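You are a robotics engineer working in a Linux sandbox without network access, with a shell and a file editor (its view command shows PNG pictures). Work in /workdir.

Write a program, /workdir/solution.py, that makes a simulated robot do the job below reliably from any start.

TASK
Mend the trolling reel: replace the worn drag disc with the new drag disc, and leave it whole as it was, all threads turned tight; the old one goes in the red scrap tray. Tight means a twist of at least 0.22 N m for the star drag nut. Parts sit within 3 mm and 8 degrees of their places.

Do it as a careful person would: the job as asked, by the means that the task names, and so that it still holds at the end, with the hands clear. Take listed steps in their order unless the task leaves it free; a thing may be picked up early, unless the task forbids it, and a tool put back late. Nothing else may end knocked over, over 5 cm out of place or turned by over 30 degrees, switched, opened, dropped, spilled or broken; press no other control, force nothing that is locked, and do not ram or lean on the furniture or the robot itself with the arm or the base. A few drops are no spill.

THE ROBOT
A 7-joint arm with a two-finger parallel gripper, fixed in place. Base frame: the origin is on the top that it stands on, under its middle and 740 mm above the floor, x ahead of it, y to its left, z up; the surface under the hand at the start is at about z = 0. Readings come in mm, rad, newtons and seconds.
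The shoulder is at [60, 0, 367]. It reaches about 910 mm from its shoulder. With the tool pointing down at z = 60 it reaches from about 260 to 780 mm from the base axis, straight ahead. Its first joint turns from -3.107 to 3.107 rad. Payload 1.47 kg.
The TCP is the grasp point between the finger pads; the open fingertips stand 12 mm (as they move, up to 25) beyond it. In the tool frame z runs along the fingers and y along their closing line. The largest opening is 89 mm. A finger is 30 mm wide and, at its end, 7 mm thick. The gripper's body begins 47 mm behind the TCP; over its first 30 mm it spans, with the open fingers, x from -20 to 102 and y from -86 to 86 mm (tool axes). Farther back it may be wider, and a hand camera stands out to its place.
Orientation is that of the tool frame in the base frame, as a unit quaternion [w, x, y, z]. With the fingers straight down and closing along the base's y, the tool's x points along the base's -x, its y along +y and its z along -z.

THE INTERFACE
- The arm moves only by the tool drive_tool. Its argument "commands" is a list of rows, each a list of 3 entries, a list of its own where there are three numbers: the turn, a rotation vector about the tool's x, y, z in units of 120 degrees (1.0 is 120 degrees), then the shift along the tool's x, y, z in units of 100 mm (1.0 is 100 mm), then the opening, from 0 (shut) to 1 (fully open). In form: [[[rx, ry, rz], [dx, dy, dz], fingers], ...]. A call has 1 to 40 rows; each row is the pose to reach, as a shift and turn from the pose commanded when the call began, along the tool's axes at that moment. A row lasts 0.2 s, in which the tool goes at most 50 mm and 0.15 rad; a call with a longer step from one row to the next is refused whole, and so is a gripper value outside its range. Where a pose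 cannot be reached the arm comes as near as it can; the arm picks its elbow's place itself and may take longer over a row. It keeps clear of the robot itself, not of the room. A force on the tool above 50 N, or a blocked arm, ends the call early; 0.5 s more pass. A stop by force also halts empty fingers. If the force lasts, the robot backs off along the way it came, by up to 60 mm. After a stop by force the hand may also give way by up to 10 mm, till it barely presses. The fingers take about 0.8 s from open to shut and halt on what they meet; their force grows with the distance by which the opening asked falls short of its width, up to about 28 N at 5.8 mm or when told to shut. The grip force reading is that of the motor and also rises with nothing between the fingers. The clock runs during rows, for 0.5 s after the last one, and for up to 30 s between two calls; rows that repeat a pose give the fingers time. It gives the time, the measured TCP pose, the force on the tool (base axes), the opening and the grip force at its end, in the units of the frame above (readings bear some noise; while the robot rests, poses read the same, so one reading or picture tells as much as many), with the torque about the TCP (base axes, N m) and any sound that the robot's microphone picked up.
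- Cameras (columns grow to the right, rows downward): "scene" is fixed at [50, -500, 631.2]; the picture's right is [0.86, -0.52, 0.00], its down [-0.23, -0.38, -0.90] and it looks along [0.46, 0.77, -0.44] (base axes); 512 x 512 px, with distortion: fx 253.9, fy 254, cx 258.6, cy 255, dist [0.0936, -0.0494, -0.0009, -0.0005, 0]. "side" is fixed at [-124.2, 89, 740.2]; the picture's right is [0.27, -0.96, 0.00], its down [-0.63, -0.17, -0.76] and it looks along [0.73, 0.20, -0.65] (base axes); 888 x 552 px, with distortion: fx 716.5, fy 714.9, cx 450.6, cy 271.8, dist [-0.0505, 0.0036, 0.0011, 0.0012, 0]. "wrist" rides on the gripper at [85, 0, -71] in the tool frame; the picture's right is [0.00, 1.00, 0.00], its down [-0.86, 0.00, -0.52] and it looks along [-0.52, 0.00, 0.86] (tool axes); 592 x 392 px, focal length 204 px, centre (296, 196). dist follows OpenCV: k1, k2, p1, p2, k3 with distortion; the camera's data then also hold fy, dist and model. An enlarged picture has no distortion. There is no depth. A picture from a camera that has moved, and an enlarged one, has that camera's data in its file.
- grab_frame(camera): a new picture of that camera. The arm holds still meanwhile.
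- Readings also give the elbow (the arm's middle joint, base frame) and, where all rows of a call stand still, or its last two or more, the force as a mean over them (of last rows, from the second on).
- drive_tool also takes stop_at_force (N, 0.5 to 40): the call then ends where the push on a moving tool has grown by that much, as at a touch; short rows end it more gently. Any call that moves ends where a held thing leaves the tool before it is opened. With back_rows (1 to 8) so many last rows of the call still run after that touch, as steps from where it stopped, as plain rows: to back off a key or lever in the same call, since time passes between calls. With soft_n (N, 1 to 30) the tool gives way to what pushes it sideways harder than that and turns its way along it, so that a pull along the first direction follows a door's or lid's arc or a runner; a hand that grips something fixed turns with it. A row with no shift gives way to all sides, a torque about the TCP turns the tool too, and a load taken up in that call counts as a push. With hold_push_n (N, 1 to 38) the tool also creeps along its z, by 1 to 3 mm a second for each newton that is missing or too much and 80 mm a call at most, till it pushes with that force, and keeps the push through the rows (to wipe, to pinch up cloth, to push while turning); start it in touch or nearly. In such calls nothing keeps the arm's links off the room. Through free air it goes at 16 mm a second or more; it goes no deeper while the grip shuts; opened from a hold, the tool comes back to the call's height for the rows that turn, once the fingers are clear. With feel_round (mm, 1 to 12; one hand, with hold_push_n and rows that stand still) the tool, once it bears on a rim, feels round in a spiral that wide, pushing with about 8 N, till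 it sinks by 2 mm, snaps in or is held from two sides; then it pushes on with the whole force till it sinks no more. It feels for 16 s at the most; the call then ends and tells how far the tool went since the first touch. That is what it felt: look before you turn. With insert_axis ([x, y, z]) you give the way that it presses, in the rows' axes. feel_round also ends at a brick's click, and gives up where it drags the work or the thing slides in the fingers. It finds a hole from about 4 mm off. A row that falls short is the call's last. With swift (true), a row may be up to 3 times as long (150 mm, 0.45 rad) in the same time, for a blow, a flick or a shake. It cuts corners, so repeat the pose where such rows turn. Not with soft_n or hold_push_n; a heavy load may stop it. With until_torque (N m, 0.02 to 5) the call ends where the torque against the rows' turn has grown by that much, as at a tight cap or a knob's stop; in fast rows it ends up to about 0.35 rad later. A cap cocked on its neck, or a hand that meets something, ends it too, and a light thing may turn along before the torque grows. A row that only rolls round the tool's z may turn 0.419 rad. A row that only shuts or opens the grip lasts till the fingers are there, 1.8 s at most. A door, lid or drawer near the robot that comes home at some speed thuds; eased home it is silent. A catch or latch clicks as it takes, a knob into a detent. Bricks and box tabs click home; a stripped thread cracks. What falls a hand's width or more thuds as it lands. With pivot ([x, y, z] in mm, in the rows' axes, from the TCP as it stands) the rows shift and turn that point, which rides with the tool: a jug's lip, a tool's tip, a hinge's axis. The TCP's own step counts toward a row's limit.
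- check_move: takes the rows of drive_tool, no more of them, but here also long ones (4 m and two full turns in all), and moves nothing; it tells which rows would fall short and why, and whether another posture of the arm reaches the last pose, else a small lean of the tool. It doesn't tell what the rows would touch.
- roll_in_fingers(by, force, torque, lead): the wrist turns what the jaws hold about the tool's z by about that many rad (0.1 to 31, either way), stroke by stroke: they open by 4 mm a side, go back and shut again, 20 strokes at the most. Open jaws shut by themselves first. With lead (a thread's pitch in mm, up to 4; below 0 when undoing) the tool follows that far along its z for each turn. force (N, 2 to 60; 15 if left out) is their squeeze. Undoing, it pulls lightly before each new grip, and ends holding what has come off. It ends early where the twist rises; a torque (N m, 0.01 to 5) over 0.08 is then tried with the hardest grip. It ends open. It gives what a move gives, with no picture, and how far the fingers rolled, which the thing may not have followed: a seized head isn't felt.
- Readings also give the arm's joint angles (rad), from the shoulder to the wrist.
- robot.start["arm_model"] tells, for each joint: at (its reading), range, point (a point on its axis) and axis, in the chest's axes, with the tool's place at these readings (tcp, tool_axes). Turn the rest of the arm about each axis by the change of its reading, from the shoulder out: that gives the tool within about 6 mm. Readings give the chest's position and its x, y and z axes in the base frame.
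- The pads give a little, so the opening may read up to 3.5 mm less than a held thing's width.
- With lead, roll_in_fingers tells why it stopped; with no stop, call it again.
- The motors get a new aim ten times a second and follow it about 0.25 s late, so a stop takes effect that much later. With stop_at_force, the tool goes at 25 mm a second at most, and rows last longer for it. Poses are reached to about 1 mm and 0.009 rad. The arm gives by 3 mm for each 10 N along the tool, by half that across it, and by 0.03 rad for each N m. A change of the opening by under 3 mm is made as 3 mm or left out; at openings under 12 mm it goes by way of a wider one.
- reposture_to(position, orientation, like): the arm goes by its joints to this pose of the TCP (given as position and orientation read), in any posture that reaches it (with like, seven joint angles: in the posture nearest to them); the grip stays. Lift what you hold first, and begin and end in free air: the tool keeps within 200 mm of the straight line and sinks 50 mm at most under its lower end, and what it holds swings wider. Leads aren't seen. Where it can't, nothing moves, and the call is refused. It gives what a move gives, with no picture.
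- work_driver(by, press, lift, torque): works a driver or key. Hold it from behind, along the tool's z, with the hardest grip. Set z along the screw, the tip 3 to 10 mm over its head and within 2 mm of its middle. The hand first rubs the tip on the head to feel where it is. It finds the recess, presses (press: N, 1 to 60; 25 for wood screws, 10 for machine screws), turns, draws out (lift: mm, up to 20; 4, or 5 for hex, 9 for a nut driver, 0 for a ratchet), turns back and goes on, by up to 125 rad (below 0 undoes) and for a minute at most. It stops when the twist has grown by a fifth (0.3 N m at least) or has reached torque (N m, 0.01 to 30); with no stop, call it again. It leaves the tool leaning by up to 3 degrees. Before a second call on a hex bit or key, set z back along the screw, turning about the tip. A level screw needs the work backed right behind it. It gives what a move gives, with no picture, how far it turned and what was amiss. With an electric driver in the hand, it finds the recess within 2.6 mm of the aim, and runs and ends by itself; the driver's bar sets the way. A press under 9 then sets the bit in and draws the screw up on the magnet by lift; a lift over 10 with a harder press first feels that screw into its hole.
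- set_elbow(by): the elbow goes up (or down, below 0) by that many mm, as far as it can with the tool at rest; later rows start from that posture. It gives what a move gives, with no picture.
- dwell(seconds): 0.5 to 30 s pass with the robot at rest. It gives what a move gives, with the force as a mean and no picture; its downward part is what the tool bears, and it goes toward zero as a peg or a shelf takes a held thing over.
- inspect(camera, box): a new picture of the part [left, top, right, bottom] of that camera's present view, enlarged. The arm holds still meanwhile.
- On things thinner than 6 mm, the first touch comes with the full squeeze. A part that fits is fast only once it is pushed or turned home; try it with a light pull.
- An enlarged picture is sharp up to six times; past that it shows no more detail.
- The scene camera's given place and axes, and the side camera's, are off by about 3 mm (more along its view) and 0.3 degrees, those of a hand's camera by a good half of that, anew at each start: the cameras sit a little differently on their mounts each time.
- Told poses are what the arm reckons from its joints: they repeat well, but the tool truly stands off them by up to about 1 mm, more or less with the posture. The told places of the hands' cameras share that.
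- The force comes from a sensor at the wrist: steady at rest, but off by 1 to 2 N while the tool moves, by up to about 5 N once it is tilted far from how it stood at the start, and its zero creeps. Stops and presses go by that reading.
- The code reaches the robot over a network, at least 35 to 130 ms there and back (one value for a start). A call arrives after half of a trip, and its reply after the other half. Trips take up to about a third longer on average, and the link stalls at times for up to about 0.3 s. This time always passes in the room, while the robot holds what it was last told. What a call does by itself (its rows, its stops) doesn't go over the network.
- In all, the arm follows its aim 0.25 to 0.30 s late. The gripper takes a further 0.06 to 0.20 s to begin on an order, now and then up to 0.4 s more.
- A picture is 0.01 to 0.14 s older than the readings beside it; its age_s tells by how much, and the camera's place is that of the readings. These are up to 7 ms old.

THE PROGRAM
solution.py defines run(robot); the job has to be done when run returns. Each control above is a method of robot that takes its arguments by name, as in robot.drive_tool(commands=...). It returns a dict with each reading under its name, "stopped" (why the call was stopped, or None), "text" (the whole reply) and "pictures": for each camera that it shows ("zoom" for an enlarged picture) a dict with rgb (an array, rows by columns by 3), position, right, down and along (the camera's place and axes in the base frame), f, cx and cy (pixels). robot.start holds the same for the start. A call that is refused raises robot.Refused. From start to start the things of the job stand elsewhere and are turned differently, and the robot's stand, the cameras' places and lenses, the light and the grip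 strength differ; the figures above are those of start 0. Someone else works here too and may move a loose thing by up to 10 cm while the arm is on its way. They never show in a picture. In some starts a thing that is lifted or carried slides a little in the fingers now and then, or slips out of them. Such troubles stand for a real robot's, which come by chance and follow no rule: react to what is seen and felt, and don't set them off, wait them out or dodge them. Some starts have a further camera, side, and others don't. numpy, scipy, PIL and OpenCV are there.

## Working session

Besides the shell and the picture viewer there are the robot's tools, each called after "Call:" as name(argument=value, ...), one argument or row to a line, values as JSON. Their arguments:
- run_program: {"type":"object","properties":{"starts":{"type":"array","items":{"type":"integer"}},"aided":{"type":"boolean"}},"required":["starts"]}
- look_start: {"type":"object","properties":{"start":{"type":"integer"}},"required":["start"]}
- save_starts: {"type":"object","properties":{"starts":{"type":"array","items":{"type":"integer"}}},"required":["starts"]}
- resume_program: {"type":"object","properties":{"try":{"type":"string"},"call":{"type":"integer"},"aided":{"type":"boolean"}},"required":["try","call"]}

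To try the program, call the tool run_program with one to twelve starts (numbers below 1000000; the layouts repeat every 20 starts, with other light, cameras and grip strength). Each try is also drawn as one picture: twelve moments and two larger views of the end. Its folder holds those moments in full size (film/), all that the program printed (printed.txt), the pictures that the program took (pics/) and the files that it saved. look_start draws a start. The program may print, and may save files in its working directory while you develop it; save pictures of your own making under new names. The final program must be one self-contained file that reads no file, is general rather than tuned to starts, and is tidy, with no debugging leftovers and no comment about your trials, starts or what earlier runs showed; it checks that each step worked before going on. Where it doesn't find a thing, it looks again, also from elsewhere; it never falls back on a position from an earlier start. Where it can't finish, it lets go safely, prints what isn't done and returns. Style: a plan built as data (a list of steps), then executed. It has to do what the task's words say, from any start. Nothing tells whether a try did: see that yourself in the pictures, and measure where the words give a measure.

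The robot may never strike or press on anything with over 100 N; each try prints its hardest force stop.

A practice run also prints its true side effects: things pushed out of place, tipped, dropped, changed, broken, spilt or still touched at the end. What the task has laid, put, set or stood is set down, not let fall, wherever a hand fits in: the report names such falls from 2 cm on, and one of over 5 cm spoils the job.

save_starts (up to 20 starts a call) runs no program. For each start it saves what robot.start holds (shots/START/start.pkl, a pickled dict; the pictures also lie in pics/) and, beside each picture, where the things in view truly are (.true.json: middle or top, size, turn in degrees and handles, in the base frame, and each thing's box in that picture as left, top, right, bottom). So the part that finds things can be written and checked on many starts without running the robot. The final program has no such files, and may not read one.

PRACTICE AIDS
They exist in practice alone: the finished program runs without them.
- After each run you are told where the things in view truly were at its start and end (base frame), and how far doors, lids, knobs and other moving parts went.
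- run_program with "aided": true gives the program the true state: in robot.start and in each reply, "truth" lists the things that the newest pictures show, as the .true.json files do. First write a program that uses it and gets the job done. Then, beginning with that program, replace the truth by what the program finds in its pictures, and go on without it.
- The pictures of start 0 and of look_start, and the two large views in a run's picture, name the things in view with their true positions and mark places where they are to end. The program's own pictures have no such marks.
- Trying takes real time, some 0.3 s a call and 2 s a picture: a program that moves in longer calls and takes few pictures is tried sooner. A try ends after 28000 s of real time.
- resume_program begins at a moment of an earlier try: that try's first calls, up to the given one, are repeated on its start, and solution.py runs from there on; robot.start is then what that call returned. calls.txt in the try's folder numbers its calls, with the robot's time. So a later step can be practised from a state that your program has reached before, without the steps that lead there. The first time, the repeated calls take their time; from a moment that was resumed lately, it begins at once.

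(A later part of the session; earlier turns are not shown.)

```bash
cd /workdir && sed -n 330,720p solution.py
```

```text
        bent = np.stack([x * gain + 2 * p1 * x * y + p2 * (r2 + 2 * x * x),
                         y * gain + p1 * (r2 + 2 * y * y) + 2 * p2 * x * y], -1)
        return np.where((r2 < 3.2)[..., None], bent * self.focal + self.centre, -10.0)

    def shows(self, pixels):
        u, v = pixels[..., 0], pixels[..., 1]
        return (u >= 0) & (u <= self.rgb.shape[1] - 1) & (v >= 0) & (v <= self.last_row)

    def colours(self, points):
        """The colours at a 2-d array of points, and which of them are in view."""
        pixels = self.pixels(points).astype(np.float32)
        rgb = cv2.remap(self.rgb, pixels, None, cv2.INTER_LINEAR, borderMode=cv2.BORDER_REPLICATE)
        return rgb, self.shows(pixels)


def grid(centre, reach, cell, z=0.0):
    """A level square of points; the first index runs along x, the second along y."""
    steps = np.arange(-round(reach / cell), round(reach / cell) + 1) * cell
    x, y = np.meshgrid(centre[0] + steps, centre[1] + steps, indexing="ij")
    return np.stack([x, y, np.full_like(x, z)], -1)


def circles(centre, z, radii, count=72):
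    """Points on level circles: one row a direction, one column a radius."""
    ways = unit(np.arange(count) * 2 * np.pi / count).T
    xy = np.asarray(centre)[:2] + ways[:, None] * np.atleast_1d(radii)[None, :, None]
    return np.concatenate([xy, np.full(xy.shape[:2] + (1,), z)], -1)


def redness(rgb):
    return (rgb[..., 0] - rgb[..., 1]) / (rgb[..., 0] + rgb[..., 1] + 20)


def peaks(score, floor, apart, most):
    """Indices of the highest local maxima."""
    found = np.argwhere((score == ndimage.maximum_filter(score, apart)) & (score > floor))
    return [tuple(i) for i in found[np.argsort(-score[tuple(found.T)])[:most]]]


def likeness(view, xy, model):
    """How well a stack of coloured cylinders standing at xy explains the picture, up to 1."""
    outlines = [view.pixels(np.concatenate([circles(xy, z, radius, 24)[:, 0] for z in (foot, top)]))
                for radius, foot, top, _ in model]
    every = np.concatenate(outlines)
    if view.shows(every).mean() < 0.7 or every.min() == -10.0:
        return 0.0
    low = np.maximum(np.floor(every.min(0)).astype(int) - 1, 0)
    high = np.minimum(np.ceil(every.max(0)).astype(int) + 2, [view.rgb.shape[1], int(view.last_row)])
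    seen = view.rgb[low[1]:high[1], low[0]:high[0]]
    label = np.zeros(seen.shape[:2], np.uint8)
    for index, outline in enumerate(outlines, 1):
        cv2.fillConvexPoly(label, cv2.convexHull(((outline - low) * 16).astype(np.int32)), index, shift=4)
    inside = label[label > 0]
    weight = np.bincount(inside)[inside, None] ** -0.5

    def features(rgb):
        light = rgb.mean(1, keepdims=True)
        values = np.hstack([0.4 * light, rgb - light])
        values = (values - (values * weight).sum(0) / weight.sum()) * np.sqrt(weight)
        return values / (np.linalg.norm(values) + 1e-6)

    drawn = np.array([colour for *_, colour in model], float)[inside - 1]
    return float((features(drawn) * features(seen[label > 0])).sum())


def climb(score, start, steps):
    """Walk uphill on a function of a place, in ever smaller steps; gives (score, place)."""
    best = (score(start), np.asarray(start, float))
    for step in steps:
        for _ in range(8):
            near = max(((score(xy), xy) for xy in circles(best[1], 0, step, 4)[:, 0, :2]), key=lambda s: s[0])
            if near[0] <= best[0]:
                break
            best = near
    return best


def spot_reel(view):
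    """(likeness, place) of the dark clump within reach that looks most like the reel."""
    points = grid(SHOULDER, MAX_REACH + 100, 15.0, 30.0)
    rgb, shown = view.colours(points)
    light = np.log(rgb.mean(-1) + 10)
    dark = ndimage.gaussian_filter(light, 6) - ndimage.gaussian_filter(light, 2) > 0.1
    in_reach = (distance(points, SHOULDER) < MAX_REACH) & (distance(points, (0, 0)) > MIN_REACH)

    def score(xy):
        return likeness(view, xy, WHOLE_REEL)

    places = sorted(points[dark & shown & in_reach][:, :2], key=score)
    return max((climb(score, xy, (8, 3)) for xy in places[-6:]), key=lambda spot: spot[0], default=(0.0, None))


def spot_tray(view, reel):
    """The red tray's middle and the direction of its long side, or None."""
    points = grid(reel, 600, 2.5, TRAY_RIM)
    rgb, shown = view.colours(points)
    red = ndimage.gaussian_filter(redness(rgb), 0.7) * shown
    best, found = np.inf, None
    for level in (0.34, 0.28, 0.22):
        labels, count = ndimage.label(ndimage.binary_opening(ndimage.binary_fill_holes(red > level), iterations=2))
        for label in np.flatnonzero(np.bincount(labels.ravel())[1:] * 2.5 ** 2 > 6000) + 1:
            patch = points[labels == label][:, :2].astype(np.float32)
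            middle, sides, turn = cv2.minAreaRect(patch)
            misfit = np.abs(np.sort(sides) - TRAY_SIZE).max()
            filled = len(patch) * 2.5 ** 2 / np.prod(sides)
            if misfit < min(best, 45) and filled > 0.8 and distance(middle, reel) > 90:
                best, found = misfit, (np.array(middle), np.radians(turn + 90 * (sides[0] < sides[1])))
    return found


def outline(view, xy, radius, foot, top):
    """How sharply the picture changes across the outline of an upright cylinder at xy."""
    points = circles(xy, top, [radius - 1.0, radius + 1.0])
    near = (points[:, 1, :2] - points[:, 0, :2]) @ (view.origin[:2] - xy) > 2.0 * radius
    points[near, :, 2] = foot
    rgb, shown = view.colours(points)
    return np.mean(np.sqrt(np.linalg.norm(rgb[:, 0] - rgb[:, 1], axis=-1)) * shown.all(1))


def centre_on(view, guess, reach, radius, foot, top):
    """The exact place of an upright cylinder that stands within reach of the guess."""
    def score(xy):
        return outline(view, xy, radius, foot, top)

    return climb(score, max(grid(guess, reach, 1.5)[..., :2].reshape(-1, 2), key=score), (0.8, 0.3, 0.1))[1]


def spokes(view, xy, top):
    """The star nut's six dark spokes as a complex number whose angle is six times theirs."""
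    light = view.colours(circles(xy, top - 2, [16, 18, 20]))[0].max(-1).mean(1)
    return -(light * np.exp(6j * np.linspace(0, 2 * np.pi, len(light), endpoint=False))).mean() / (light.std() + 1)


def knobs(view, xy, top):
    """The spool's two white knobs as a complex number whose angle is twice theirs."""
    blue = view.colours(circles(xy, top, [36, 38, 40], 180))[0][..., 2].mean(1)
    white = np.maximum(blue - (np.median(blue) + blue.max()) / 2, 0)
    return (white * np.exp(2j * np.linspace(0, 2 * np.pi, len(white), endpoint=False))).sum() / (white.sum() + 1e-6)


def cap_on_side(view, xy, z):
    """If the cap's outline is square: its middle, and the direction of its top, where the corners are rounded."""
    points = grid(xy, 15, 0.25, z)
    red = ndimage.gaussian_filter(redness(view.colours(points)[0]), 1.0)
    labels = ndimage.label(red >= np.percentile(red, [20, 90]).mean())[0]
    central = np.unique(labels[(distance(points, xy) < 6) & (labels > 0)])
    if not central.size:
        return None
    extents = (points[np.isin(labels, central), :2] @ unit(np.radians(np.arange(0, 360, 5)))).max(0)
    waves = np.conj(np.fft.rfft(extents)) * 2 / len(extents)
    turns = np.angle(-waves[4]) / 4 + np.arange(4) * np.pi / 2
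    top = turns[np.argmax((waves[3] * np.exp(-3j * turns)).real)]
    return (np.array([waves[1].real, waves[1].imag]), top) if abs(waves[4]) > 0.4 else None


def tints(rgb):
    """Brightness and colour, in a form in which a cast or a change of exposure is a mere offset."""
    logs = np.log(rgb + 15)
    return np.stack([logs.mean(-1), logs[..., 0] - logs[..., 1], logs[..., 1] - logs[..., 2]], -1)


def slopes(values):
    """The gradient as a complex number, squared so that an edge reads the same from both sides."""
    dx, dy = np.gradient(values, axis=(0, 1))
    return (dx + 1j * dy) ** 2


def ways_to_lie(part, on_side):
    """The (posture, turn) in which a part is looked for."""
    if on_side:
        return [(LYING, turn) for turn in np.radians(np.arange(0, 180, 7.5))]
    ways = [(UPRIGHT, turn) for turn in np.radians(np.arange(0, 60 if part is NUT else 1, 6))]
    return ways + [(INVERTED, 0.0)] if part is CAP else ways


def silhouette(part, posture, turn, cell):
    """How far the points of a grid lie inside the part's outline, seen from above."""
    points = grid((0, 0), 1.25 * part.radius + 4, cell)[..., :2]
    if posture == LYING:
        along, across = abs(points @ unit(turn)), abs(points @ unit(turn + np.pi / 2))
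        inside = np.minimum(part.height / 2 - along, part.radius - across)
        return np.minimum(inside, np.maximum(NUT_HUB - across, 4.5 - along)) if part is NUT else inside
    radii = distance(points, (0, 0))
    inside = part.radius - radii
    if part is NUT:
        across = abs(points @ unit(turn + np.pi / 2 + np.arange(3) * np.pi / 3)).min(-1)
        return np.minimum(inside, np.maximum(NUT_HUB - radii, 3.2 - across))
    bored = posture == INVERTED or part not in (CAP, SPOOL)
    return np.minimum(inside, radii - 4.6) if bored else inside


def part_scores(view, part, around, reach, foot, on_side=False):
    """Places near another, how much each has the part's outline and colour (1 is enough), and how it would lie."""
    def mean(values, weight):
        return cv2.filter2D(np.float32(values), -1, np.float32(weight))

    rgb, shown = view.colours(grid(view.origin, 200, 8.0))
    table = np.median(tints(rgb[shown]), axis=0)
    cell = 1.0 if reach < 100 else 2.0
    points = grid(around, reach + part.radius + 7, cell, foot + (part.radius if on_side else part.face))
    rgb, shown = view.colours(points)
    seen = tints(rgb) - table
    edges = slopes(ndimage.gaussian_filter(seen, (0.7, 0.7, 0))).sum(-1)
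    edges *= shown / (abs(edges) + 0.00015 * cell)
    spread = np.array([0.45, 0.08, 0.08]) + 0.3 * np.abs(part.tint) * (0, 1, 1)
    coloured = np.exp(-0.5 * np.minimum((((seen - part.tint) / spread) ** 2).sum(-1), 4))
    ways, scores = ways_to_lie(part, on_side), []
    for way in ways:
        inside = silhouette(part, *way, cell) / cell
        rim = slopes(inside) * np.exp(-(inside / 0.8) ** 2)
        face, beside = np.clip(inside, 0, 1), np.clip(1.5 - abs(inside + 1.5), 0, 1)
        outlined = (mean(edges.real, rim.real) + mean(edges.imag, rim.imag)) / abs(rim).sum()
        scores.append(outlined.clip(0) * mean(coloured, face / face.sum() - 0.5 * beside / beside.sum()))
    near = distance(points, around) < reach
    scores = np.array(scores)[:, near] / part.likeness
    return points[near][:, :2], scores.max(0), np.array(ways)[scores.argmax(0)]


def spot_stand(view, around, reach, model=FULL_STAND):
    """(likeness, place) of the stand that the new disc comes on."""
    points = grid(around, reach, 4.0, 10.0)
    rgb, shown = view.colours(points)
    light = np.log(rgb.mean(-1) + 10)
    radii = distance(grid((0, 0), 48, 4.0), (0, 0))
    ring, rest = abs(radii - 30) < 4, (abs(radii - 14) < 6) | (abs(radii - 44) < 4)
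    ringed = ndimage.correlate(light, rest / rest.sum() - ring / ring.sum()) * shown
    return max((climb(lambda xy: likeness(view, xy, model), points[index][:2], (4, 1.5))
                for index in peaks(ringed, 0.05, 5, 25)), key=lambda spot: spot[0], default=(0.0, None))


def bare_table(view, points, cell):
    """Which of these points show smooth wood of the table's colour."""
    rgb, shown = view.colours(points)
    logs = ndimage.gaussian_filter(np.log(rgb + 10), (0.7, 0.7, 0))
    smooth = shown & (np.hypot(*np.gradient(logs, cell, axis=(0, 1))).max(-1) < 0.021)
    tint = np.stack([logs[..., 0] - logs[..., 1], logs[..., 1] - logs[..., 2], logs.mean(-1)], -1)
    wooden = smooth & (tint[..., 1] > 0.15)
    if not wooden.any():
        return wooden
    tint -= np.median(tint[wooden], axis=0)
    return smooth & (abs(tint[..., 0]) < 0.06) & (tint[..., 1] > -0.22) & (tint[..., 2] > -0.7)


class Bench:
    """A map of the table around the reel: how far each place is from things in the way."""

    CELL, REACH = 4.0, 520.0

    def __init__(self, views, reel):
        points = grid(reel, self.REACH, self.CELL)
        self.corner = points[0, 0, :2]
        bare = np.any([bare_table(view, points, self.CELL) for view in views], axis=0)
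        labels = ndimage.label(ndimage.binary_opening(bare, iterations=2))[0]
        bare = labels == np.argmax(np.bincount(labels[distance(points, reel) < 250], minlength=2)[1:]) + 1
        bare |= ~ndimage.binary_opening(~bare, iterations=2)
        self.low = self.spread(~bare) - self.spread(bare)
        core = self.spread(bare | (distance(points, reel) < 125)) > 75
        self.tall = self.spread(core) - 75
        self.things = {}  # name: (place, radius, top)

    def spread(self, mask):
        return ndimage.distance_transform_edt(~mask) * self.CELL

    def room(self, points, but=None):
        """How far, seen from above, points are from the nearest thing that reaches up to them; below 0 inside."""
        points = np.atleast_2d(points)
        index = ((points[:, :2] - self.corner) / self.CELL).T
        low, tall = (ndimage.map_coordinates(field, index, order=1) for field in (self.low, self.tall))
        gaps = [tall, np.where(points[:, 2] < 17, low, np.inf)]
        gaps += [np.where(points[:, 2] < top + 1, distance(points, xy) - radius, np.inf)
                 for name, (xy, radius, top) in self.things.items() if name != but]
        return np.min(gaps, axis=0)

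    def headroom(self, places):
        """How far places are from the nearest thing that is taller than the reel."""
        return self.room(np.insert(np.atleast_2d(places)[:, :2], 2, CLEAR_HEIGHT, axis=1))


# ---------------------------------------------------------------- the job


class Trouble(Exception):
    """A step did not come off as it should; it may be tried again."""


class OutOfReach(Trouble):
    """The arm could not get to a pose."""


@dataclass
class Place:
    xy: np.ndarray
    foot: float                # height of the part's underside
    turn: float = 0.0          # direction of its spokes or knobs, or of its top if it lies on its side
    on_spindle: bool = False
    fast: bool = False         # screwed or pushed on
    fallen: bool = False       # it may have rolled, and need not lie level
    posture: int = UPRIGHT


@dataclass
class Hold:
    part: Part
    middle: np.ndarray         # of the part, in the tool frame
    lean: float = 0.0          # of the hand when the part stands upright
    turn: float = 0.0          # the part's, less the hand's heading
    width: float = 0.0
    square: bool = True        # known well enough to be put on a peg
    to_tip: bool = False       # taken so that it can be tipped onto its next side

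    def pose(self, xy, foot, heading):
        """Where the TCP is when the part stands so."""
        return at(xy, foot + self.part.height / 2) - attitude(heading, self.lean) @ self.middle


def hand_points(opening):
    """The corners of the hand that come nearest to things, in the tool frame."""
    side = [(x, y, z) for x in (-15, 15) for y, z in ((opening / 2 + 7, 23), (opening / 2 + 30, -15), (86, -47))]
    side += [(60, 25, -47), (102, 25, -47), (130, 25, -71), (-38, 38, -90), (-47, 47, -170), (-47, 47, -280)]
    return np.array([(x, sign * y, z) for x, y, z in side for sign in (-1, 1)], float)


class Job:
    def __init__(self, robot):
        self.robot, self.arm = robot, Arm(robot)
        self.camera_shift = np.zeros(3)  # the hand camera's true place less its told one, in the tool frame
        self.spindle = self.knob_line = self.bench = self.stand = self.tray = None
        self.places = {}
        self.hold = None
        self.misses = []                 # headings at which the fingers missed the part that is wanted
        self.decoys = []                 # places where something else was taken for it
        self.searches = 0                # how often it has been sought in vain
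        self.nut_turns = 0.0             # how far the nut is undone
        self.fell_short = False          # of the last pose that the arm was sent to

    # ---- moving

    @property
    def cruise(self):
        """The TCP's height at which the hand and its load pass over the reel."""
        return CLEAR_HEIGHT + max(20.0, self.hold.middle[2] + self.hold.part.height / 2 if self.hold else 0.0)

    @property
    def held_foot(self):
        """The middle of the held part's underside."""
        return self.arm.position + self.arm.axes @ self.hold.middle - (0, 0, self.hold.part.height / 2)

    def crosses_tall_things(self, position):
        """Whether the straight way there leads through something taller than the reel."""
        gaps = self.bench.headroom(np.linspace(self.arm.aim, position, 20))
        return gaps.min() < min(gaps[0], gaps[-1], 40) - 20

    def brushes_tall_things(self, stops):
        """Whether a corner of the hand may touch something tall on the way through these stops."""
        points = np.vstack([tcp + hand_points(self.arm.width) @ axes.T for tcp, axes in self.arm.route(stops)])
        return self.bench.headroom(points).min() < 0

    def go(self, position, heading, lean=0.0):
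        """Up, across and down to a pose; over anything tall, by feel close to it, and back at a touch."""
        arm, height = self.arm, max(self.cruise, position[2])
        if self.bench and self.crosses_tall_things(position):
            height = max(height, SURVEY_HEIGHT)
        stops = [(at(arm.aim, height), None, None)] if arm.aim[2] < height - 3 else []
        if arm.lean < TIP_LEAN / 2:
            stops.append((at(arm.aim, height), None, 0.0))
        stops.append((at(position, height), heading, lean))
        if position[2] < height:
            stops.append((position, heading, lean))
        start = (at(arm.aim, max(height, arm.aim[2])), arm.heading, arm.lean)
        arrived = arm.grope(*stops) if self.bench and self.brushes_tall_things(stops) else arm.travel(*stops)
        stopped = arm.reading["stopped"]
        self.check_hold()
        self.fell_short = not arrived
        if stopped:
            arm.grope((at(arm.aim, start[0][2]), None, None), start)
            self.check_hold()
        if not arrived:
            raise OutOfReach(stopped or "the arm fell short")

    def check_hold(self):
        """Notice if the held part has shifted in the fingers, and raise if it has left them."""
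        hold, arm = self.hold, self.arm
        if not hold:
            return
        stopped = arm.reading["stopped"] or ""
        if stopped or abs(arm.width - hold.width) > 2.5:
            arm.grip(0)
        if arm.width < min(12.0, hold.width / 2):
            self.lose_hold()
            raise Trouble(f"the {hold.part.name} slipped out of the fingers")
        hold.square &= abs(arm.width - hold.width) < 2.5 and "left the tool" not in stopped
```

```bash
cd /workdir && sed -n 720,1080p solution.py
```

```text
        hold.square &= abs(arm.width - hold.width) < 2.5 and "left the tool" not in stopped

    def lose_hold(self):
        part, xy = self.hold.part, self.held_foot[:2]
        self.hold = None
        if not self.places[part].fast:
            self.note_lost(part, xy, maybe_seated=True)

    def crowding(self, tcp, heading, lean, opening, but=None):
        """A cost for how near the hand in this pose comes to things, and for straining the arm."""
        axes = attitude(heading, lean)
        room = self.bench.room(tcp + hand_points(opening) @ axes.T, but)
        wrist = distance(tcp - 250 * axes[:, 2], SHOULDER)
        return (np.sum(np.maximum(25 - room, 0) ** 2) + 0.05 * np.sum(np.maximum(90 - room, 0) ** 2) * bool(lean)
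                + 60 * wrap(heading - bearing(tcp)) ** 2 + (max(wrist - 620, 0) + max(300 - wrist, 0)) ** 2)

    def meets_spindle(self, tcp, heading, lean):
        """Whether the spindle's tip would be inside the hand's body."""
        x, y, z = (at(self.spindle, SPINDLE_TOP) - tcp) @ attitude(heading, lean)
        return z < -40 and (-30 if z > -70 else -55) < x < 135 and abs(y) < 95

    def best_way(self, holds, xy, foot, headings=None, roll=MAX_ROLL):
        """The hold and heading that leave the hand most room at this place, within the arm's reach."""
        def cost(way):
            hold, heading = way
            missed = sum(abs(wrap(heading - miss, np.pi)) < 0.3 for miss in self.misses)
            return 20000 * missed + 500 * (hold is not holds[0]) + self.crowding(
                hold.pose(xy, foot, heading), heading, hold.lean, hold.part.width + JAW_PLAY, hold.part.name)

        ahead = bearing(xy)
        turns = np.radians(np.arange(-150, 151, 15)) if headings is None else wrap(np.asarray(headings) - ahead)
        for hold, heading in sorted(((hold, ahead + turn) for hold in holds for turn in turns if abs(turn) < roll),
                                    key=cost):
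            tcp = hold.pose(xy, foot, heading)
            if not self.meets_spindle(tcp, heading, hold.lean) and (
                    not hold.lean or self.arm.can_reach(tcp, heading, hold.lean)):
                return hold, heading
        raise Trouble(f"the {holds[0].part.name} is out of reach")

    def heading_at_reel(self, hold, preferred):
        """A leaning hand comes from the open side; an upright one has its jaws clear of the spool's knobs."""
        if hold.lean:
            return self.best_way([hold], self.spindle, hold.part.seat)[1]
        heading = preferred + wrap(self.knob_line - preferred, np.pi)
        return heading if abs(wrap(heading - bearing(self.spindle))) < MAX_ROLL else heading + np.pi

    # ---- looking

    def hand_view(self):
        picture = self.robot.grab_frame(camera="wrist")["pictures"]["wrist"]
        return View(picture, hand=True, shift=self.arm.axes @ self.camera_shift)

    def close_up(self, view, point):
        """An enlarged picture around a point in the hand camera's present view."""
        u, v = np.clip(view.pixels(point), 40, np.array(view.rgb.shape[1::-1]) - 40).astype(int).tolist()
        picture = self.robot.inspect(camera="wrist", box=[u - 40, v - 40, u + 40, v + 40])["pictures"]["zoom"]
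        return View(picture, shift=self.arm.axes @ self.camera_shift)

    def fixed_views(self):
        names = [name for name in self.robot.start["pictures"] if name != "wrist"]
        return [View(self.robot.grab_frame(camera=name)["pictures"][name]) for name in names]

    def look(self, xy, height, beyond, turns=(0.0, 0.5, -0.5, 1.0, -1.0, 1.6, -1.6)):
        """A picture from above xy, with the camera this far beyond it, from the roomiest of these sides."""
        def pose(turn):
            heading = bearing(xy) + turn
            return at(xy - (CAMERA_OUT - beyond) * unit(heading), height), heading

        with suppress(OutOfReach):
            self.go(*min(map(pose, turns), key=lambda way: self.crowding(*way, 0.0, MAX_OPENING)))
        return self.hand_view()

    def outlooks(self, around):
        """Pictures of the table around a place, from ever more sides and from ever farther."""
        def within_reach(xy):
            return SHOULDER + unit(bearing(xy)) * np.clip(distance(xy, SHOULDER), 300, 620)

        for height in (270.0, SURVEY_HEIGHT):
            for turn in (0.0, THIRD, -THIRD):
                if height == SURVEY_HEIGHT or self.bench.headroom(around)[0] > 100:
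                    yield self.look(within_reach(around), height, CAMERA_OUT, [turn])
        for xy in circles(around, 0, 200, 5)[:, 0, :2]:
            yield self.look(within_reach(xy), SURVEY_HEIGHT, CAMERA_OUT, [0.0])

    def find_reel(self):
        arm = self.arm
        views = [View(picture, hand=name == "wrist") for name, picture in self.robot.start["pictures"].items()]
        for ahead in (None, 0.7, 1.4, 0.0, -0.7, -1.4):
            if ahead is not None:
                self.go(at(SHOULDER + 420 * unit(ahead), SURVEY_HEIGHT), ahead)
                views = [self.hand_view()] + self.fixed_views()
            score, xy = max((spot_reel(view) for view in views), key=lambda spot: spot[0])
            if score > 0.5:
                self.spindle = xy
                break
        else:
            raise Trouble("the reel is not to be seen")
        roll = np.clip(arm.heading - bearing(arm.position), -2.0, 2.0)
        arm.set_jaws(MAX_OPENING)
        self.go(at(xy, SURVEY_HEIGHT), bearing(xy) + roll)
        self.go(at(xy, SURVEY_HEIGHT), bearing(xy))
        arm.tuck_elbow()

    def map_bench(self):
        """Map the free table, and note where the tray and the new disc are."""
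        views = []
        for turn in (0.0, THIRD, -THIRD):
            self.go(at(self.spindle, SURVEY_HEIGHT), bearing(self.spindle) + turn)
            views.append(self.hand_view())
        views += self.fixed_views()
        self.bench = Bench(views, self.spindle)
        score, stand = max((spot_stand(view, self.spindle, 400) for view in views), key=lambda spot: spot[0])
        tray = next(filter(None, (spot_tray(view, self.spindle) for view in views)), None)
        further = self.outlooks(self.spindle)
        while score < 0.55 or not tray:
            view = next(further, None)
            if not view:
                raise Trouble("the new disc or the tray is not to be seen")
            score, stand = max((score, stand), spot_stand(view, self.spindle, 400), key=lambda spot: spot[0])
            tray = tray or spot_tray(view, self.spindle)
        self.note(NEW_DISC, Place(stand, STAND_SEAT))
        self.note_tray(tray)

    def measure_reel(self):
        """Views of the cap from three sides give the spindle's place and the hand camera's error."""
        self.camera_shift = np.zeros(3)
        views, axes = [], []
        for turn in (-THIRD, 0.0, THIRD):
            views.append(self.look(self.spindle, 250.0, 20.0, [turn]))
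            axes.append(self.arm.axes)
        radius, foot, top = CAP.rim
        seen = np.concatenate([centre_on(view, self.spindle, 20, radius, CAP.seat + foot, CAP.seat + top)
                               for view in views])
        terms = np.vstack([np.hstack([np.eye(2), -tool[:2, :2]]) for tool in axes])
        fit = np.linalg.lstsq(terms, seen, rcond=None)[0]
        if np.abs(terms @ fit - seen).max() > 1.0:
            raise Trouble("the views of the cap do not agree")
        self.spindle, self.camera_shift = fit[:2], at(fit[2:], 0)
        for view, tool in zip(views, axes):
            view.origin += tool @ self.camera_shift
        line = np.angle(sum(knobs(view, self.spindle, SPOOL.seat + SPOOL.height) for view in views)) / 2
        self.knob_line = bearing(self.spindle) + wrap(line - bearing(self.spindle), np.pi)
        star = np.angle(sum(spokes(view, self.spindle, NUT.seat + NUT.height) for view in views)) / 6
        self.bench.things.update(bowl=(self.spindle, 57.0, 34.0), spindle=(self.spindle, 5.0, SPINDLE_TOP))
        for part in (SLEEVE, RING, SPOOL, WORN_DISC):
            self.note(part, self.seat(part))
        for part in (CAP, NUT):
            self.note(part, Place(self.spindle, part.seat, star, on_spindle=True, fast=True))

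    def seat(self, part):
        """Where the part rests when it is put on the spindle."""
        turn = self.places[part].turn if part is NUT else self.knob_line
        return Place(self.spindle, part.seat + part.loose, turn, on_spindle=True)

    def note(self, part, place):
        self.places[part] = place
        self.bench.things[part.name] = (place.xy, part.radius, place.foot + part.height)
        if part is NEW_DISC and place.foot == STAND_SEAT:
            self.stand = place.xy

    def note_lost(self, part, xy, maybe_seated=False):
        """A part is to be sought around xy; one lost near the reel may have slid down the spindle."""
        seated = maybe_seated and distance(xy, self.spindle) < BASE_RADIUS + 25
        self.note(part, self.seat(part) if seated else Place(xy, 0.0, self.places[part].turn, fallen=True))

    def note_tray(self, tray):
        self.tray = tray
        self.bench.things["tray"] = (tray[0], max(TRAY_SIZE) / 2, TRAY_RIM)

    def off_tray(self, places):
        """How far places lie outside the tray's rim."""
        xy, length = self.tray
        return (abs((places - xy) @ unit(length + np.array([np.pi / 2, 0]))) - np.divide(TRAY_SIZE, 2)).max(-1)

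    def plausible(self, view, part, places, foot, on_side):
        """How much a likeness of the part counts at these places; on open table, more after each vain search."""
        def room(z):
            return self.bench.room(np.insert(places, 2, z, axis=1), part.name)

        at_reel = distance(places, self.spindle) < BASE_RADIUS
        open_table = (room(0) > 6) & (self.bench.headroom(places) > 25) & ~at_reel
        in_reach = (room(foot + 24) > 5) & (distance(places, (0, 0)) > MIN_REACH)
        in_sight = self.bench.headroom(places + (view.origin[:2] - places) * 100 / view.origin[2]) > 0
        trust = (in_reach & in_sight) * (1 + 0.3 * min(self.searches, 2) * open_table)
        if on_side:  # the straight edges of other things look like parts on their sides
            trust *= open_table + 0.8 * at_reel * (part not in (SLEEVE, NEW_DISC))
        if part is CAP:  # and the tray's corners like the cap
            trust *= self.off_tray(places) > 6
        for xy in [place.xy for other, place in self.places.items() if other is not part] + self.decoys:
            trust *= distance(places, xy) > 12
        return trust

    def spot(self, view, part, around, reach):
        """(likeness, Place) of what looks most like a loose part in this picture; a likeness of 1 is enough."""
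        left, best = self.places[part], (0.0, None)
        if left.foot == STAND_SEAT:
            score, xy = spot_stand(view, around, reach + 20)
            if score > 0.6 and self.bench.headroom(xy)[0] > 0:
                return 2 * score, Place(xy, STAND_SEAT)
        levels = [(0.0, np.inf)]  # (height, how far from the spindle it reaches)
        if left.fallen:
            levels.append((BASE_TOP, BASE_RADIUS))
            if self.places[SPOOL].on_spindle:
                levels.append((SPOOL.seat + SPOOL.face, SPOOL.radius))
        upset = (left.fallen or left.posture != UPRIGHT) and part not in (CAP, SPOOL)
        for (foot, radius), on_side in product(levels, (False, True) if upset else (False,)):
            places, scores, ways = part_scores(view, part, around, reach, foot, on_side)
            scores *= (distance(places, self.spindle) < radius) * self.plausible(view, part, places, foot, on_side)
            if scores.max() > best[0]:
                posture, turn = ways[scores.argmax()]
                place = Place(places[scores.argmax()], foot, turn, fallen=left.fallen, posture=int(posture))
                best = scores.max(), place
        return best

    def guesses(self, part):
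        """Places where a loose part may be: where it was left, then where pictures show its like."""
        left = self.places[part]
        yield left.xy
        for count, view in enumerate(self.outlooks(left.xy)):
            score, place = self.spot(view, part, left.xy, 160 + 30 * count)
            if score > 0.8:
                yield place.xy

    def find(self, part):
        """Note exactly where and how a loose part stands."""
        left = self.places[part]
        self.arm.set_jaws(MAX_OPENING)
        for count, guess in enumerate(self.guesses(part)):
            aside = 60.0 * (count % 3 == 2)  # out of a glare
            view = self.look(guess, self.cruise, max(15.0, part.radius - 15) + aside)
            score, place = self.spot(view, part, guess, 30)
            if score > 1:
                break
        else:
            self.note_lost(part, left.xy, maybe_seated=not self.searches)
            self.decoys, self.searches = [], self.searches + 1
            raise Trouble(f"the {part.name} is not to be seen")
        if part is CAP:
            middle = at(place.xy, place.foot + part.radius)
            on_side = cap_on_side(self.close_up(view, middle), place.xy, middle[2])
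            if on_side:
                (place.xy, place.turn), place.posture = on_side, LYING
        if place.posture != LYING:
            radius, foot, top = part.rim
            reach = 12 if part is SPOOL else 3
            place.xy = centre_on(view, place.xy, reach, radius, place.foot + foot, place.foot + top)
        if part is NUT and place.posture == UPRIGHT:
            place.turn = np.angle(spokes(view, place.xy, place.foot + part.height)) / 6
            place.posture = INVERTED if left.posture == INVERTED else UPRIGHT  # both faces look alike
        elif part is SPOOL:
            place.turn = np.angle(knobs(view, place.xy, place.foot + part.height)) / 2
        if part is SPOOL or part is NUT and place.posture == LYING:  # and so do both ends of these lines
            place.turn = left.turn + wrap(place.turn - left.turn, np.pi)
        place.fallen |= place.posture != UPRIGHT
        self.note(part, place)

    def find_tray(self):
        """Note where the tray is now; gives the picture that shows it."""
        for view in chain([self.look(self.tray[0], 210.0, 60.0)], self.outlooks(self.tray[0])):
            tray = spot_tray(view, self.spindle)
            if tray:
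                self.note_tray(tray)
                return view
        raise Trouble("the tray is not to be seen")

    def find_empty_stand(self):
        for view in chain([self.look(self.stand, self.cruise + 30, 30.0)], self.outlooks(self.stand)):
            score, xy = spot_stand(view, self.stand, 130, EMPTY_STAND)
            if score > 0.65:
                self.stand = centre_on(view, xy, 5, STAND_RADIUS, 0, 6)
                return
        raise Trouble("the stand is not to be seen")

    def lies_in_tray(self, part):
        view = self.find_tray()
        return part_scores(view, part, self.tray[0], 32, TRAY_FLOOR)[1].max() > 1

    # ---- taking

    def way_to_take(self, part):
        """The hold and heading for a part as it stands."""
        place = self.places[part]
        if place.posture == LYING:
            return self.way_to_take_lying(part)
        if place.posture == INVERTED and not place.on_spindle:
            middle, lean = (LEANING_HOLD, DISC_LEAN) if part is NUT else ((PAD_CORNER, 0, part.depth), 0.0)
            holds = [Hold(part, np.array(middle), lean, square=False, to_tip=True)]
        elif part in DISCS and place.foot > 0 and not place.fallen:
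            holds = [Hold(part, np.array(LEANING_HOLD), DISC_LEAN)]
        else:
            holds = [Hold(part, np.array([x, 0, part.depth]), square=not (x or place.fallen)) for x in (0, -7, 7)]
            if part in DISCS and place.foot > 0:
                holds.append(Hold(part, np.array(LEANING_HOLD), DISC_LEAN, square=False))
        if place.on_spindle and part is not NUT:
            askew = wrap(place.turn - self.knob_line, np.pi) if part is SPOOL else 0.0
            return holds[0], self.heading_at_reel(holds[0], self.knob_line) + askew
        sides = 12 if part is NUT and place.fallen and self.misses else part.sides  # at need, between the spokes
        headings = place.turn + np.arange(sides) * 2 * np.pi / sides if sides else None
        if not sides and self.off_tray(place.xy) < 0:
            headings = self.tray[1] + np.array([-np.pi / 2, np.pi / 2])
        return self.best_way(holds[:1] if place.on_spindle else holds, place.xy, place.foot, headings,
                             FULL_ROLL if place.fallen and self.misses else MAX_ROLL)

    def way_to_take_lying(self, part):
        """Head for the part's top, so as to tip it up; failing that, take it anyhow, to move it into the open."""
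        place = self.places[part]
        headings = place.turn + np.pi / 2 * np.array([0, 2, 1, 3])
        if not self.misses:
            with suppress(Trouble):
                hold = Hold(part, np.array([PAD_CORNER, 0, part.depth]), square=False, to_tip=True)
                ends = 1 if part in (CAP, NUT) else 2  # the other parts may stand either way up
                return self.best_way([hold], place.xy, place.foot, headings[:ends], FULL_ROLL)
        return self.best_way([Hold(part, np.array([0, 0, part.depth]), square=False)], place.xy, place.foot, headings)

    def pick(self, part):
        """Shut the fingers on the part; beside a fallen one they first feel for what it lies on."""
        arm = self.arm
        if self.hold:
            return
        left = self.places[part]
        if not left.on_spindle:
            self.find(part)
        place = self.places[part]
        hold, heading = self.way_to_take(part)
        pose = hold.pose(place.xy, place.foot, heading)
        deeper = (min(place.foot, BASE_TOP) + 6) * place.fallen
        arm.set_jaws(part.width + JAW_PLAY)
        self.go(at(pose, self.cruise if place.on_spindle or place.fallen else pose[2] + 28), heading, hold.lean)
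        if not arm.slide(pose - (0, 0, deeper), 4, gently=deeper + 5 + 15 * place.fallen):
            hold.square &= arm.position[2] < pose[2] + 3
            arm.rise(1.5, 10)
        arm.grip(0)
        least = part.height / 2 if place.posture == LYING and not hold.to_tip else part.width - 3 - 3 * place.fallen
        if not least < arm.width < part.width + 3:
            if not place.fast:
                self.note_miss(part, left.xy, heading, arm.position[2] - pose[2])
            raise Trouble(f"the fingers shut on {arm.width:.0f} mm, not on the {part.name}")
        hold.turn, hold.width = place.turn - heading, arm.width
        self.hold = hold
        self.end_search()

    def end_search(self):
        self.misses, self.decoys, self.searches = [], [], 0

    def note_miss(self, part, left_at, heading, short):
        """Fingers so far short of their depth missed a loose part: it is not there, or wants another heading."""
        place = self.places[part]
        doubtful = place.fallen and (place.posture == LYING or len(self.misses) > 1)
        if place.on_spindle or doubtful and self.arm.width < 2 and not 6 < short < 50:
            self.decoys.append(place.xy)
            self.note_lost(part, left_at)
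        else:
            self.misses.append(heading)
            if len(self.misses) > 1:
                self.note_lost(part, place.xy)

    def square_up(self, part):
        """Set a part that is held askew down and take it afresh; a disc goes by way of its stand."""
        for _ in range(7):
            if self.places[part].fast or self.hold.square and (self.hold.lean or part not in DISCS):
                return
```

```bash
cd /workdir && sed -n 1080,1413p solution.py
```

```text
                return
            self.lift(part)
            if self.hold.square:
                self.find_empty_stand()
                heading = self.best_way([self.hold], self.stand, STAND_SEAT)[1]
                self.lower_onto(self.stand, STAND_TOP, STAND_SEAT, heading)
                self.let_go(Place(self.stand, STAND_SEAT))
            else:
                self.park(part)
            self.pick(part)
        raise Trouble(f"the {part.name} does not sit squarely in the fingers")

    def comes_away(self, pull):
        """Pull on the held part; if it stays, go back."""
        start = self.arm.aim
        free = self.arm.rise(6, pull, gently=6)
        self.check_hold()
        if not free:
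            self.arm.follow([(start, self.arm.aim_axes)] * 2)
        return free

    def pull_off(self, part):
        if self.places[part].fast:
            self.arm.rise(22, 40, gently=22)
            self.places[part].fast = "heard: pop" not in self.arm.reading["text"]
            self.check_hold()
            if self.held_foot[2] < part.seat + 15:
                raise Trouble(f"the {part.name} does not come off")
            self.places[part].fast = False

    def regrip_nut(self, way):
        """Open, roll back for a half-turn stroke this way (1 undoes), and shut on the spokes again.

        Gives the twist that the sensor read while the jaws were open.
        """
        arm, place = self.arm, self.places[NUT]
        start = bearing(self.spindle) - way * np.pi / 2
        arm.grip(NUT.width + JAW_PLAY)
        arm.roll(start + wrap(place.turn - start, np.pi / 3) - arm.heading)
        pose = self.hold.pose(self.spindle, place.foot, arm.heading)
        if np.linalg.norm(pose - arm.position) > 1.5:
            arm.trust_reading()
            arm.follow([(pose, attitude(arm.heading))] * 2)
        slack = arm.twist
        arm.grip(0)
        if abs(arm.width - NUT.width) > 3:
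            self.hold = None
            raise Trouble("the fingers lost the nut's spokes")
        self.hold.width = arm.width
        return slack

    def turn_nut(self, by, **options):
        """Turn the held nut along its thread; tells whether it went all the way."""
        arm, before = self.arm, self.arm.heading
        done = arm.roll(by, PITCH * by / (2 * np.pi), **options)
        self.nut_turns += (arm.heading - before) / (2 * np.pi)
        self.places[NUT].turn = arm.heading
        self.places[NUT].foot = NUT.seat + PITCH * np.clip(self.nut_turns, 0, THREAD_TURNS)
        return done

    def unscrew(self, part):
        while self.places[part].fast:
            self.regrip_nut(1)
            if not self.turn_nut(np.pi) or self.nut_turns > 2 * THREAD_TURNS:
                raise Trouble("the nut does not come undone")
            if self.nut_turns > THREAD_TURNS - 0.7 and self.comes_away(4):
                self.places[part].fast = False

    def lift(self, part):
        """Draw a loose part straight up, off the spindle or whatever it lies on."""
        arm, place = self.arm, self.places[part]
        if place.fast:
            return
        rise = self.cruise - arm.aim[2] if place.on_spindle or place.fallen else 15.0
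        clear = rise < 1 or arm.aim[2] > self.cruise - 3 or arm.rise(rise, 10)
        self.check_hold()
        if not clear:
            place.fast = place.on_spindle and part.loose > 0
            raise Trouble(f"the {part.name} sticks")
        self.bench.things.pop(part.name, None)

    # ---- putting

    def let_go(self, place, play=JAW_PLAY):
        part, self.hold = self.hold.part, None
        self.arm.grip(part.width + play)
        self.note(part, place)
        self.arm.travel((at(self.arm.aim, self.cruise), None, None))

    def parking_places(self, part, reach=(0.0, 660.0)):
        """Places on the table, from the nearest one that is bare and has room for the part and the hand."""
        points = grid(self.spindle, 300, 8.0).reshape(-1, 3)
        headroom, way, out = self.bench.headroom(points), distance(points, self.spindle), distance(points, SHOULDER)
        lacks = [max(60, part.radius + 45) - self.bench.room(points, but=part.name), 125 - headroom,
                 165 + part.radius - way, way - 300, 330 - distance(points, (0, 0)), reach[0] - out, out - reach[1]]
        cost = way + 20 * np.maximum(lacks, 0).sum(0) + 0.8 * np.maximum(200 - headroom, 0)
        order = np.argsort(cost)
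        return points[order[cost[order] < cost.min() + 150], :2]

    def way_to_tip(self, hold):
        """The place and heading at which the hand has most room to lean right over."""
        def cost(way):
            xy, heading = way
            return self.crowding(hold.pose(xy, 0.0, heading), heading, hold.lean, hold.width + JAW_PLAY, hold.part.name)

        places = self.parking_places(hold.part, TIP_REACH)[:300:3]
        return min(((xy, bearing(xy) + turn) for xy in places for turn in TIP_TURNS), key=cost)

    def park(self, part):
        """Set the held part down on free table, tipping it if it was taken for that."""
        hold = self.hold
        if hold.to_tip:
            hold = replace(hold, lean=TIP_LEAN)
            xy, heading = self.way_to_tip(hold)
            place = Place(xy, 0.0, heading, posture=LYING)
            self.go(at(xy, self.cruise), heading)
        else:
            xy = self.parking_places(part)[0]
            heading = self.best_way([hold], xy, 0.0)[1]
            place = Place(xy, 0.0, heading + hold.turn, posture=self.places[part].posture)
        self.go(hold.pose(xy, 30.0, heading), heading, hold.lean)
        touched = not self.arm.slide(hold.pose(xy, -20.0, heading), 3, gently=28)
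        self.check_hold()
        if not touched or self.held_foot[2] > (10 if self.hold.square else 25):
            self.bench.things[f"unknown {len(self.bench.things)}"] = (xy, 20.0, 25.0)
            raise Trouble("the table is not clear there")
        self.let_go(place)

    def scrap(self, part):
        """Set the disc down in the tray and look that it lies there; if it fell in, do so where the fingers fit."""
        arm = self.arm
        if (self.misses or self.searches) and self.lies_in_tray(part):
            self.end_search()
            return
        self.pick(part)
        self.lift(part)
        if self.places[part].posture != UPRIGHT:
            self.park(part)
            raise Trouble(f"the {part.name} stood on its edge")
        self.find_tray()
        xy, length = self.tray
        heading = bearing(xy) + wrap(length + np.pi / 2 - bearing(xy), np.pi)
        pose = at(xy, TRAY_FLOOR) - attitude(heading) @ self.hold.middle
        self.go(pose + (0, 0, 45), heading)
        touched = not arm.slide(pose - (0, 0, 4), 3, gently=26)
        self.check_hold()
        if not touched or arm.position[2] > pose[2] + 22:
            raise Trouble("the tray's floor was not felt")
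        self.let_go(Place(xy, TRAY_FLOOR, fallen=True), play=10)
        if not self.lies_in_tray(part):
            raise Trouble(f"the {part.name} does not lie in the tray")

    def lower_onto(self, xy, top, seat, heading):
        """Lower the held part down a peg to its seat, feeling for the hole wherever it catches twice."""
        arm, hold, caught = self.arm, self.hold, []
        self.go(hold.pose(xy, top + 13, heading), heading, hold.lean)
        for _ in range(8):
            touched = hold.square and not arm.rise(seat - 11 - self.held_foot[2], 4, gently=17)
            self.check_hold()
            proud = self.held_foot[2] - seat
            repeats = sum(abs(proud - before) < 1.5 for before in caught)
            if not touched or distance(self.held_foot, xy) > 5 or repeats > 3:
                break
            if proud < 3 or proud < 7.5 and repeats > 1:
                return
            caught.append(proud)
            if repeats:
                arm.feel_for_hole()
                self.check_hold()
                arm.rise(2, 10)
        hold.square = False
        raise Trouble(f"the {hold.part.name} does not go down its peg")

    def thread_on(self, part):
        if self.places[part].fast:
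            return
        place, snaps = self.seat(part), self.arm.snaps
        self.lower_onto(self.spindle, SPINDLE_TOP, place.foot,
                        self.heading_at_reel(self.hold, self.knob_line - self.hold.turn))
        place.turn, place.fast = self.arm.heading + self.hold.turn, part is CAP and self.arm.snaps > snaps
        self.note(part, place)
        if part is NUT and self.held_foot[2] < part.seat + part.loose / 2:
            place.posture, self.hold.square = INVERTED, False
            raise Trouble("the nut slid past its thread, so it is upside down")

    def leave(self, part):
        self.let_go(self.places[part])

    def line_up(self, part):
        """Turn the spool on the spindle till its knobs are seen to stand as they did."""
        for _ in range(3):
            view = self.look(self.spindle, self.cruise + 20, 20.0)
            self.places[part].turn = np.angle(knobs(view, self.spindle, part.seat + part.height)) / 2
            askew = wrap(self.places[part].turn - self.knob_line, np.pi)
            if abs(askew) < np.radians(4):
                return
            self.pick(part)
            self.arm.roll(-askew, step=0.15)
            self.let_go(self.seat(part))
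        raise Trouble(f"the {part.name} stands askew")

    def screw_on(self, part):
        """Start the nut on its thread and run it down till it seats."""
        arm, place = self.arm, self.places[part]
        for _ in range(4):
            if place.fast:
                break
            self.nut_turns, place.foot = THREAD_TURNS, part.seat + part.loose
            self.regrip_nut(-1)
            arm.follow([(arm.aim - (0, 0, 1.0), arm.aim_axes)])
            self.turn_nut(-np.pi, until_torque=0.15)
            arm.follow([(arm.aim + (0, 0, 1.0), arm.aim_axes)])
            place.fast = not self.comes_away(4)
            if not place.fast:
                arm.rise(-12, 3, gently=12)
        if not place.fast:
            self.hold.square = False
            raise Trouble("the nut does not take its thread")
        while self.nut_turns > -3:
            self.regrip_nut(-1)
            if not self.turn_nut(-np.pi, until_torque=0.15):
                break
        if abs(self.nut_turns) > 1.5:
            raise Trouble(f"the nut stopped {self.nut_turns:.1f} turns from its seat")

    def tighten(self, part):
        """Turn on in small steps till the twist, read at rest, is enough twice running."""
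        slack, twists = self.regrip_nut(-1), [0.0]
        while min(twists[-2:]) < TIGHT:
            if len(twists) > 25:
                raise Trouble("the nut does not come tight")
            self.turn_nut(-0.04)
            twists.append(self.arm.twist - slack)

    def push_home(self, part):
        """Press the cap on with the shut fingertips; it is fast only once it has snapped."""
        arm, place = self.arm, self.places[part]
        if place.fast:
            return
        top = at(self.spindle, place.foot + part.height + fingertip(0))
        arm.set_jaws(0)
        self.go(top + (0, 0, 12), arm.heading)
        slack = arm.force
        place.fast = not arm.slide(top - (0, 0, 4), 3, gently=16) and arm.press_till_snap(42, slack)
        arm.travel((top + (0, 0, 12), None, None))
        if not place.fast:
            raise Trouble(f"the {part.name} did not snap on")

    # ---- ending

    def withdraw(self):
        self.go(at(self.arm.aim, 300.0), self.arm.heading)

    def recover(self):
        """After trouble: keep hold of a part only if it comes up freely, and rise clear."""
        arm = self.arm

        def rises():
            return arm.aim[2] > self.cruise - 3 or arm.rise(self.cruise - arm.aim[2], 15)

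        if self.hold and (self.places[self.hold.part].fast or not rises()):
            self.lose_hold()
        if not self.hold:
            if arm.jaws == 0:
                arm.grip(arm.width + JAW_PLAY)
            rises()
        if self.fell_short and self.spindle is not None:
            self.fell_short = False
            self.go(at(self.spindle, SURVEY_HEIGHT), bearing(self.spindle))
            arm.tuck_elbow()

    def give_up(self):
        """Set down what is held and move clear."""
        for _ in range(3):
            with suppress(Exception):
                self.recover()
                if self.hold:
                    self.park(self.hold.part)
                self.withdraw()
                return


# ---------------------------------------------------------------- the plan

TRIES = 9
SET_ASIDE = (Job.lift, Job.park)
PUT_ON = (Job.pick, Job.square_up, Job.lift, Job.thread_on)

# (what is to be done, the part that it concerns, the actions that do it)
PLAN = [
    ("find the reel", None, (Job.find_reel,)),
    ("find the tray, the new disc and free table", None, (Job.map_bench,)),
    ("measure the reel", None, (Job.measure_reel,)),
    ("take off the cap", CAP, (Job.pick, Job.pull_off, *SET_ASIDE)),
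    ("take off the nut", NUT, (Job.pick, Job.unscrew, *SET_ASIDE)),
    ("take off the sleeve", SLEEVE, (Job.pick, *SET_ASIDE)),
    ("take off the pressure ring", RING, (Job.pick, *SET_ASIDE)),
    ("take off the spool", SPOOL, (Job.pick, *SET_ASIDE)),
    ("take off the worn disc", WORN_DISC, (Job.pick, Job.lift)),
    ("put the worn disc in the tray", WORN_DISC, (Job.scrap,)),
    ("fit the new disc", NEW_DISC, (*PUT_ON, Job.leave)),
    ("fit the spool", SPOOL, (*PUT_ON, Job.leave)),
    ("turn the spool as it was", SPOOL, (Job.line_up,)),
    ("fit the pressure ring", RING, (*PUT_ON, Job.leave)),
    ("fit the sleeve", SLEEVE, (*PUT_ON, Job.leave)),
    ("see that the spool has not turned", SPOOL, (Job.line_up,)),
    ("screw the nut tight", NUT, (*PUT_ON, Job.screw_on, Job.tighten, Job.leave)),
    ("push on the cap", CAP, (*PUT_ON, Job.leave, Job.push_home)),
    ("move the hand clear", None, (Job.withdraw,)),
]


def carry_out(job, title, part, actions):
    """Do one step, trying again after trouble; tells whether it is done."""
    for attempt in range(TRIES):
        try:
            if attempt:
                job.recover()
            for action in actions:
                action(job, part) if part else action(job)
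            return True
        except Exception as trouble:
            print(f"{title}: {trouble}")
    return False


def run(robot):
    job = Job(robot)
    for index, step in enumerate(PLAN):
        if not carry_out(job, *step):
            job.give_up()
            print("Not done:", "; ".join(title for title, *_ in PLAN[index:]))
            return
    print("The reel is mended.")
```

```bash
cd /workdir && ls runs/053_start214 runs/053_start218 && ls runs/053_start214/pics | wc -l && wc -l runs/053_start214/calls.txt runs/053_start218/calls.txt && sed -n 1,12p runs/053_start214/calls.txt | cut -c1-220
```

```text
runs/053_start214:
calls.txt
film
film.png
pics
printed.txt
solution.py

runs/053_start218:
calls.txt
film
film.png
pics
printed.txt
solution.py
44
  306 runs/053_start214/calls.txt
  713 runs/053_start218/calls.txt
 1019 total
1 7.1 s drive_tool
2 10.7 s drive_tool
3 11.8 s drive_tool
4 11.8 s grab_frame
5 16.1 s drive_tool
6 16.1 s grab_frame
7 23.8 s drive_tool
8 23.8 s grab_frame
9 23.9 s grab_frame
10 24.0 s grab_frame
11 27.4 s drive_tool
12 27.4 s grab_frame
```

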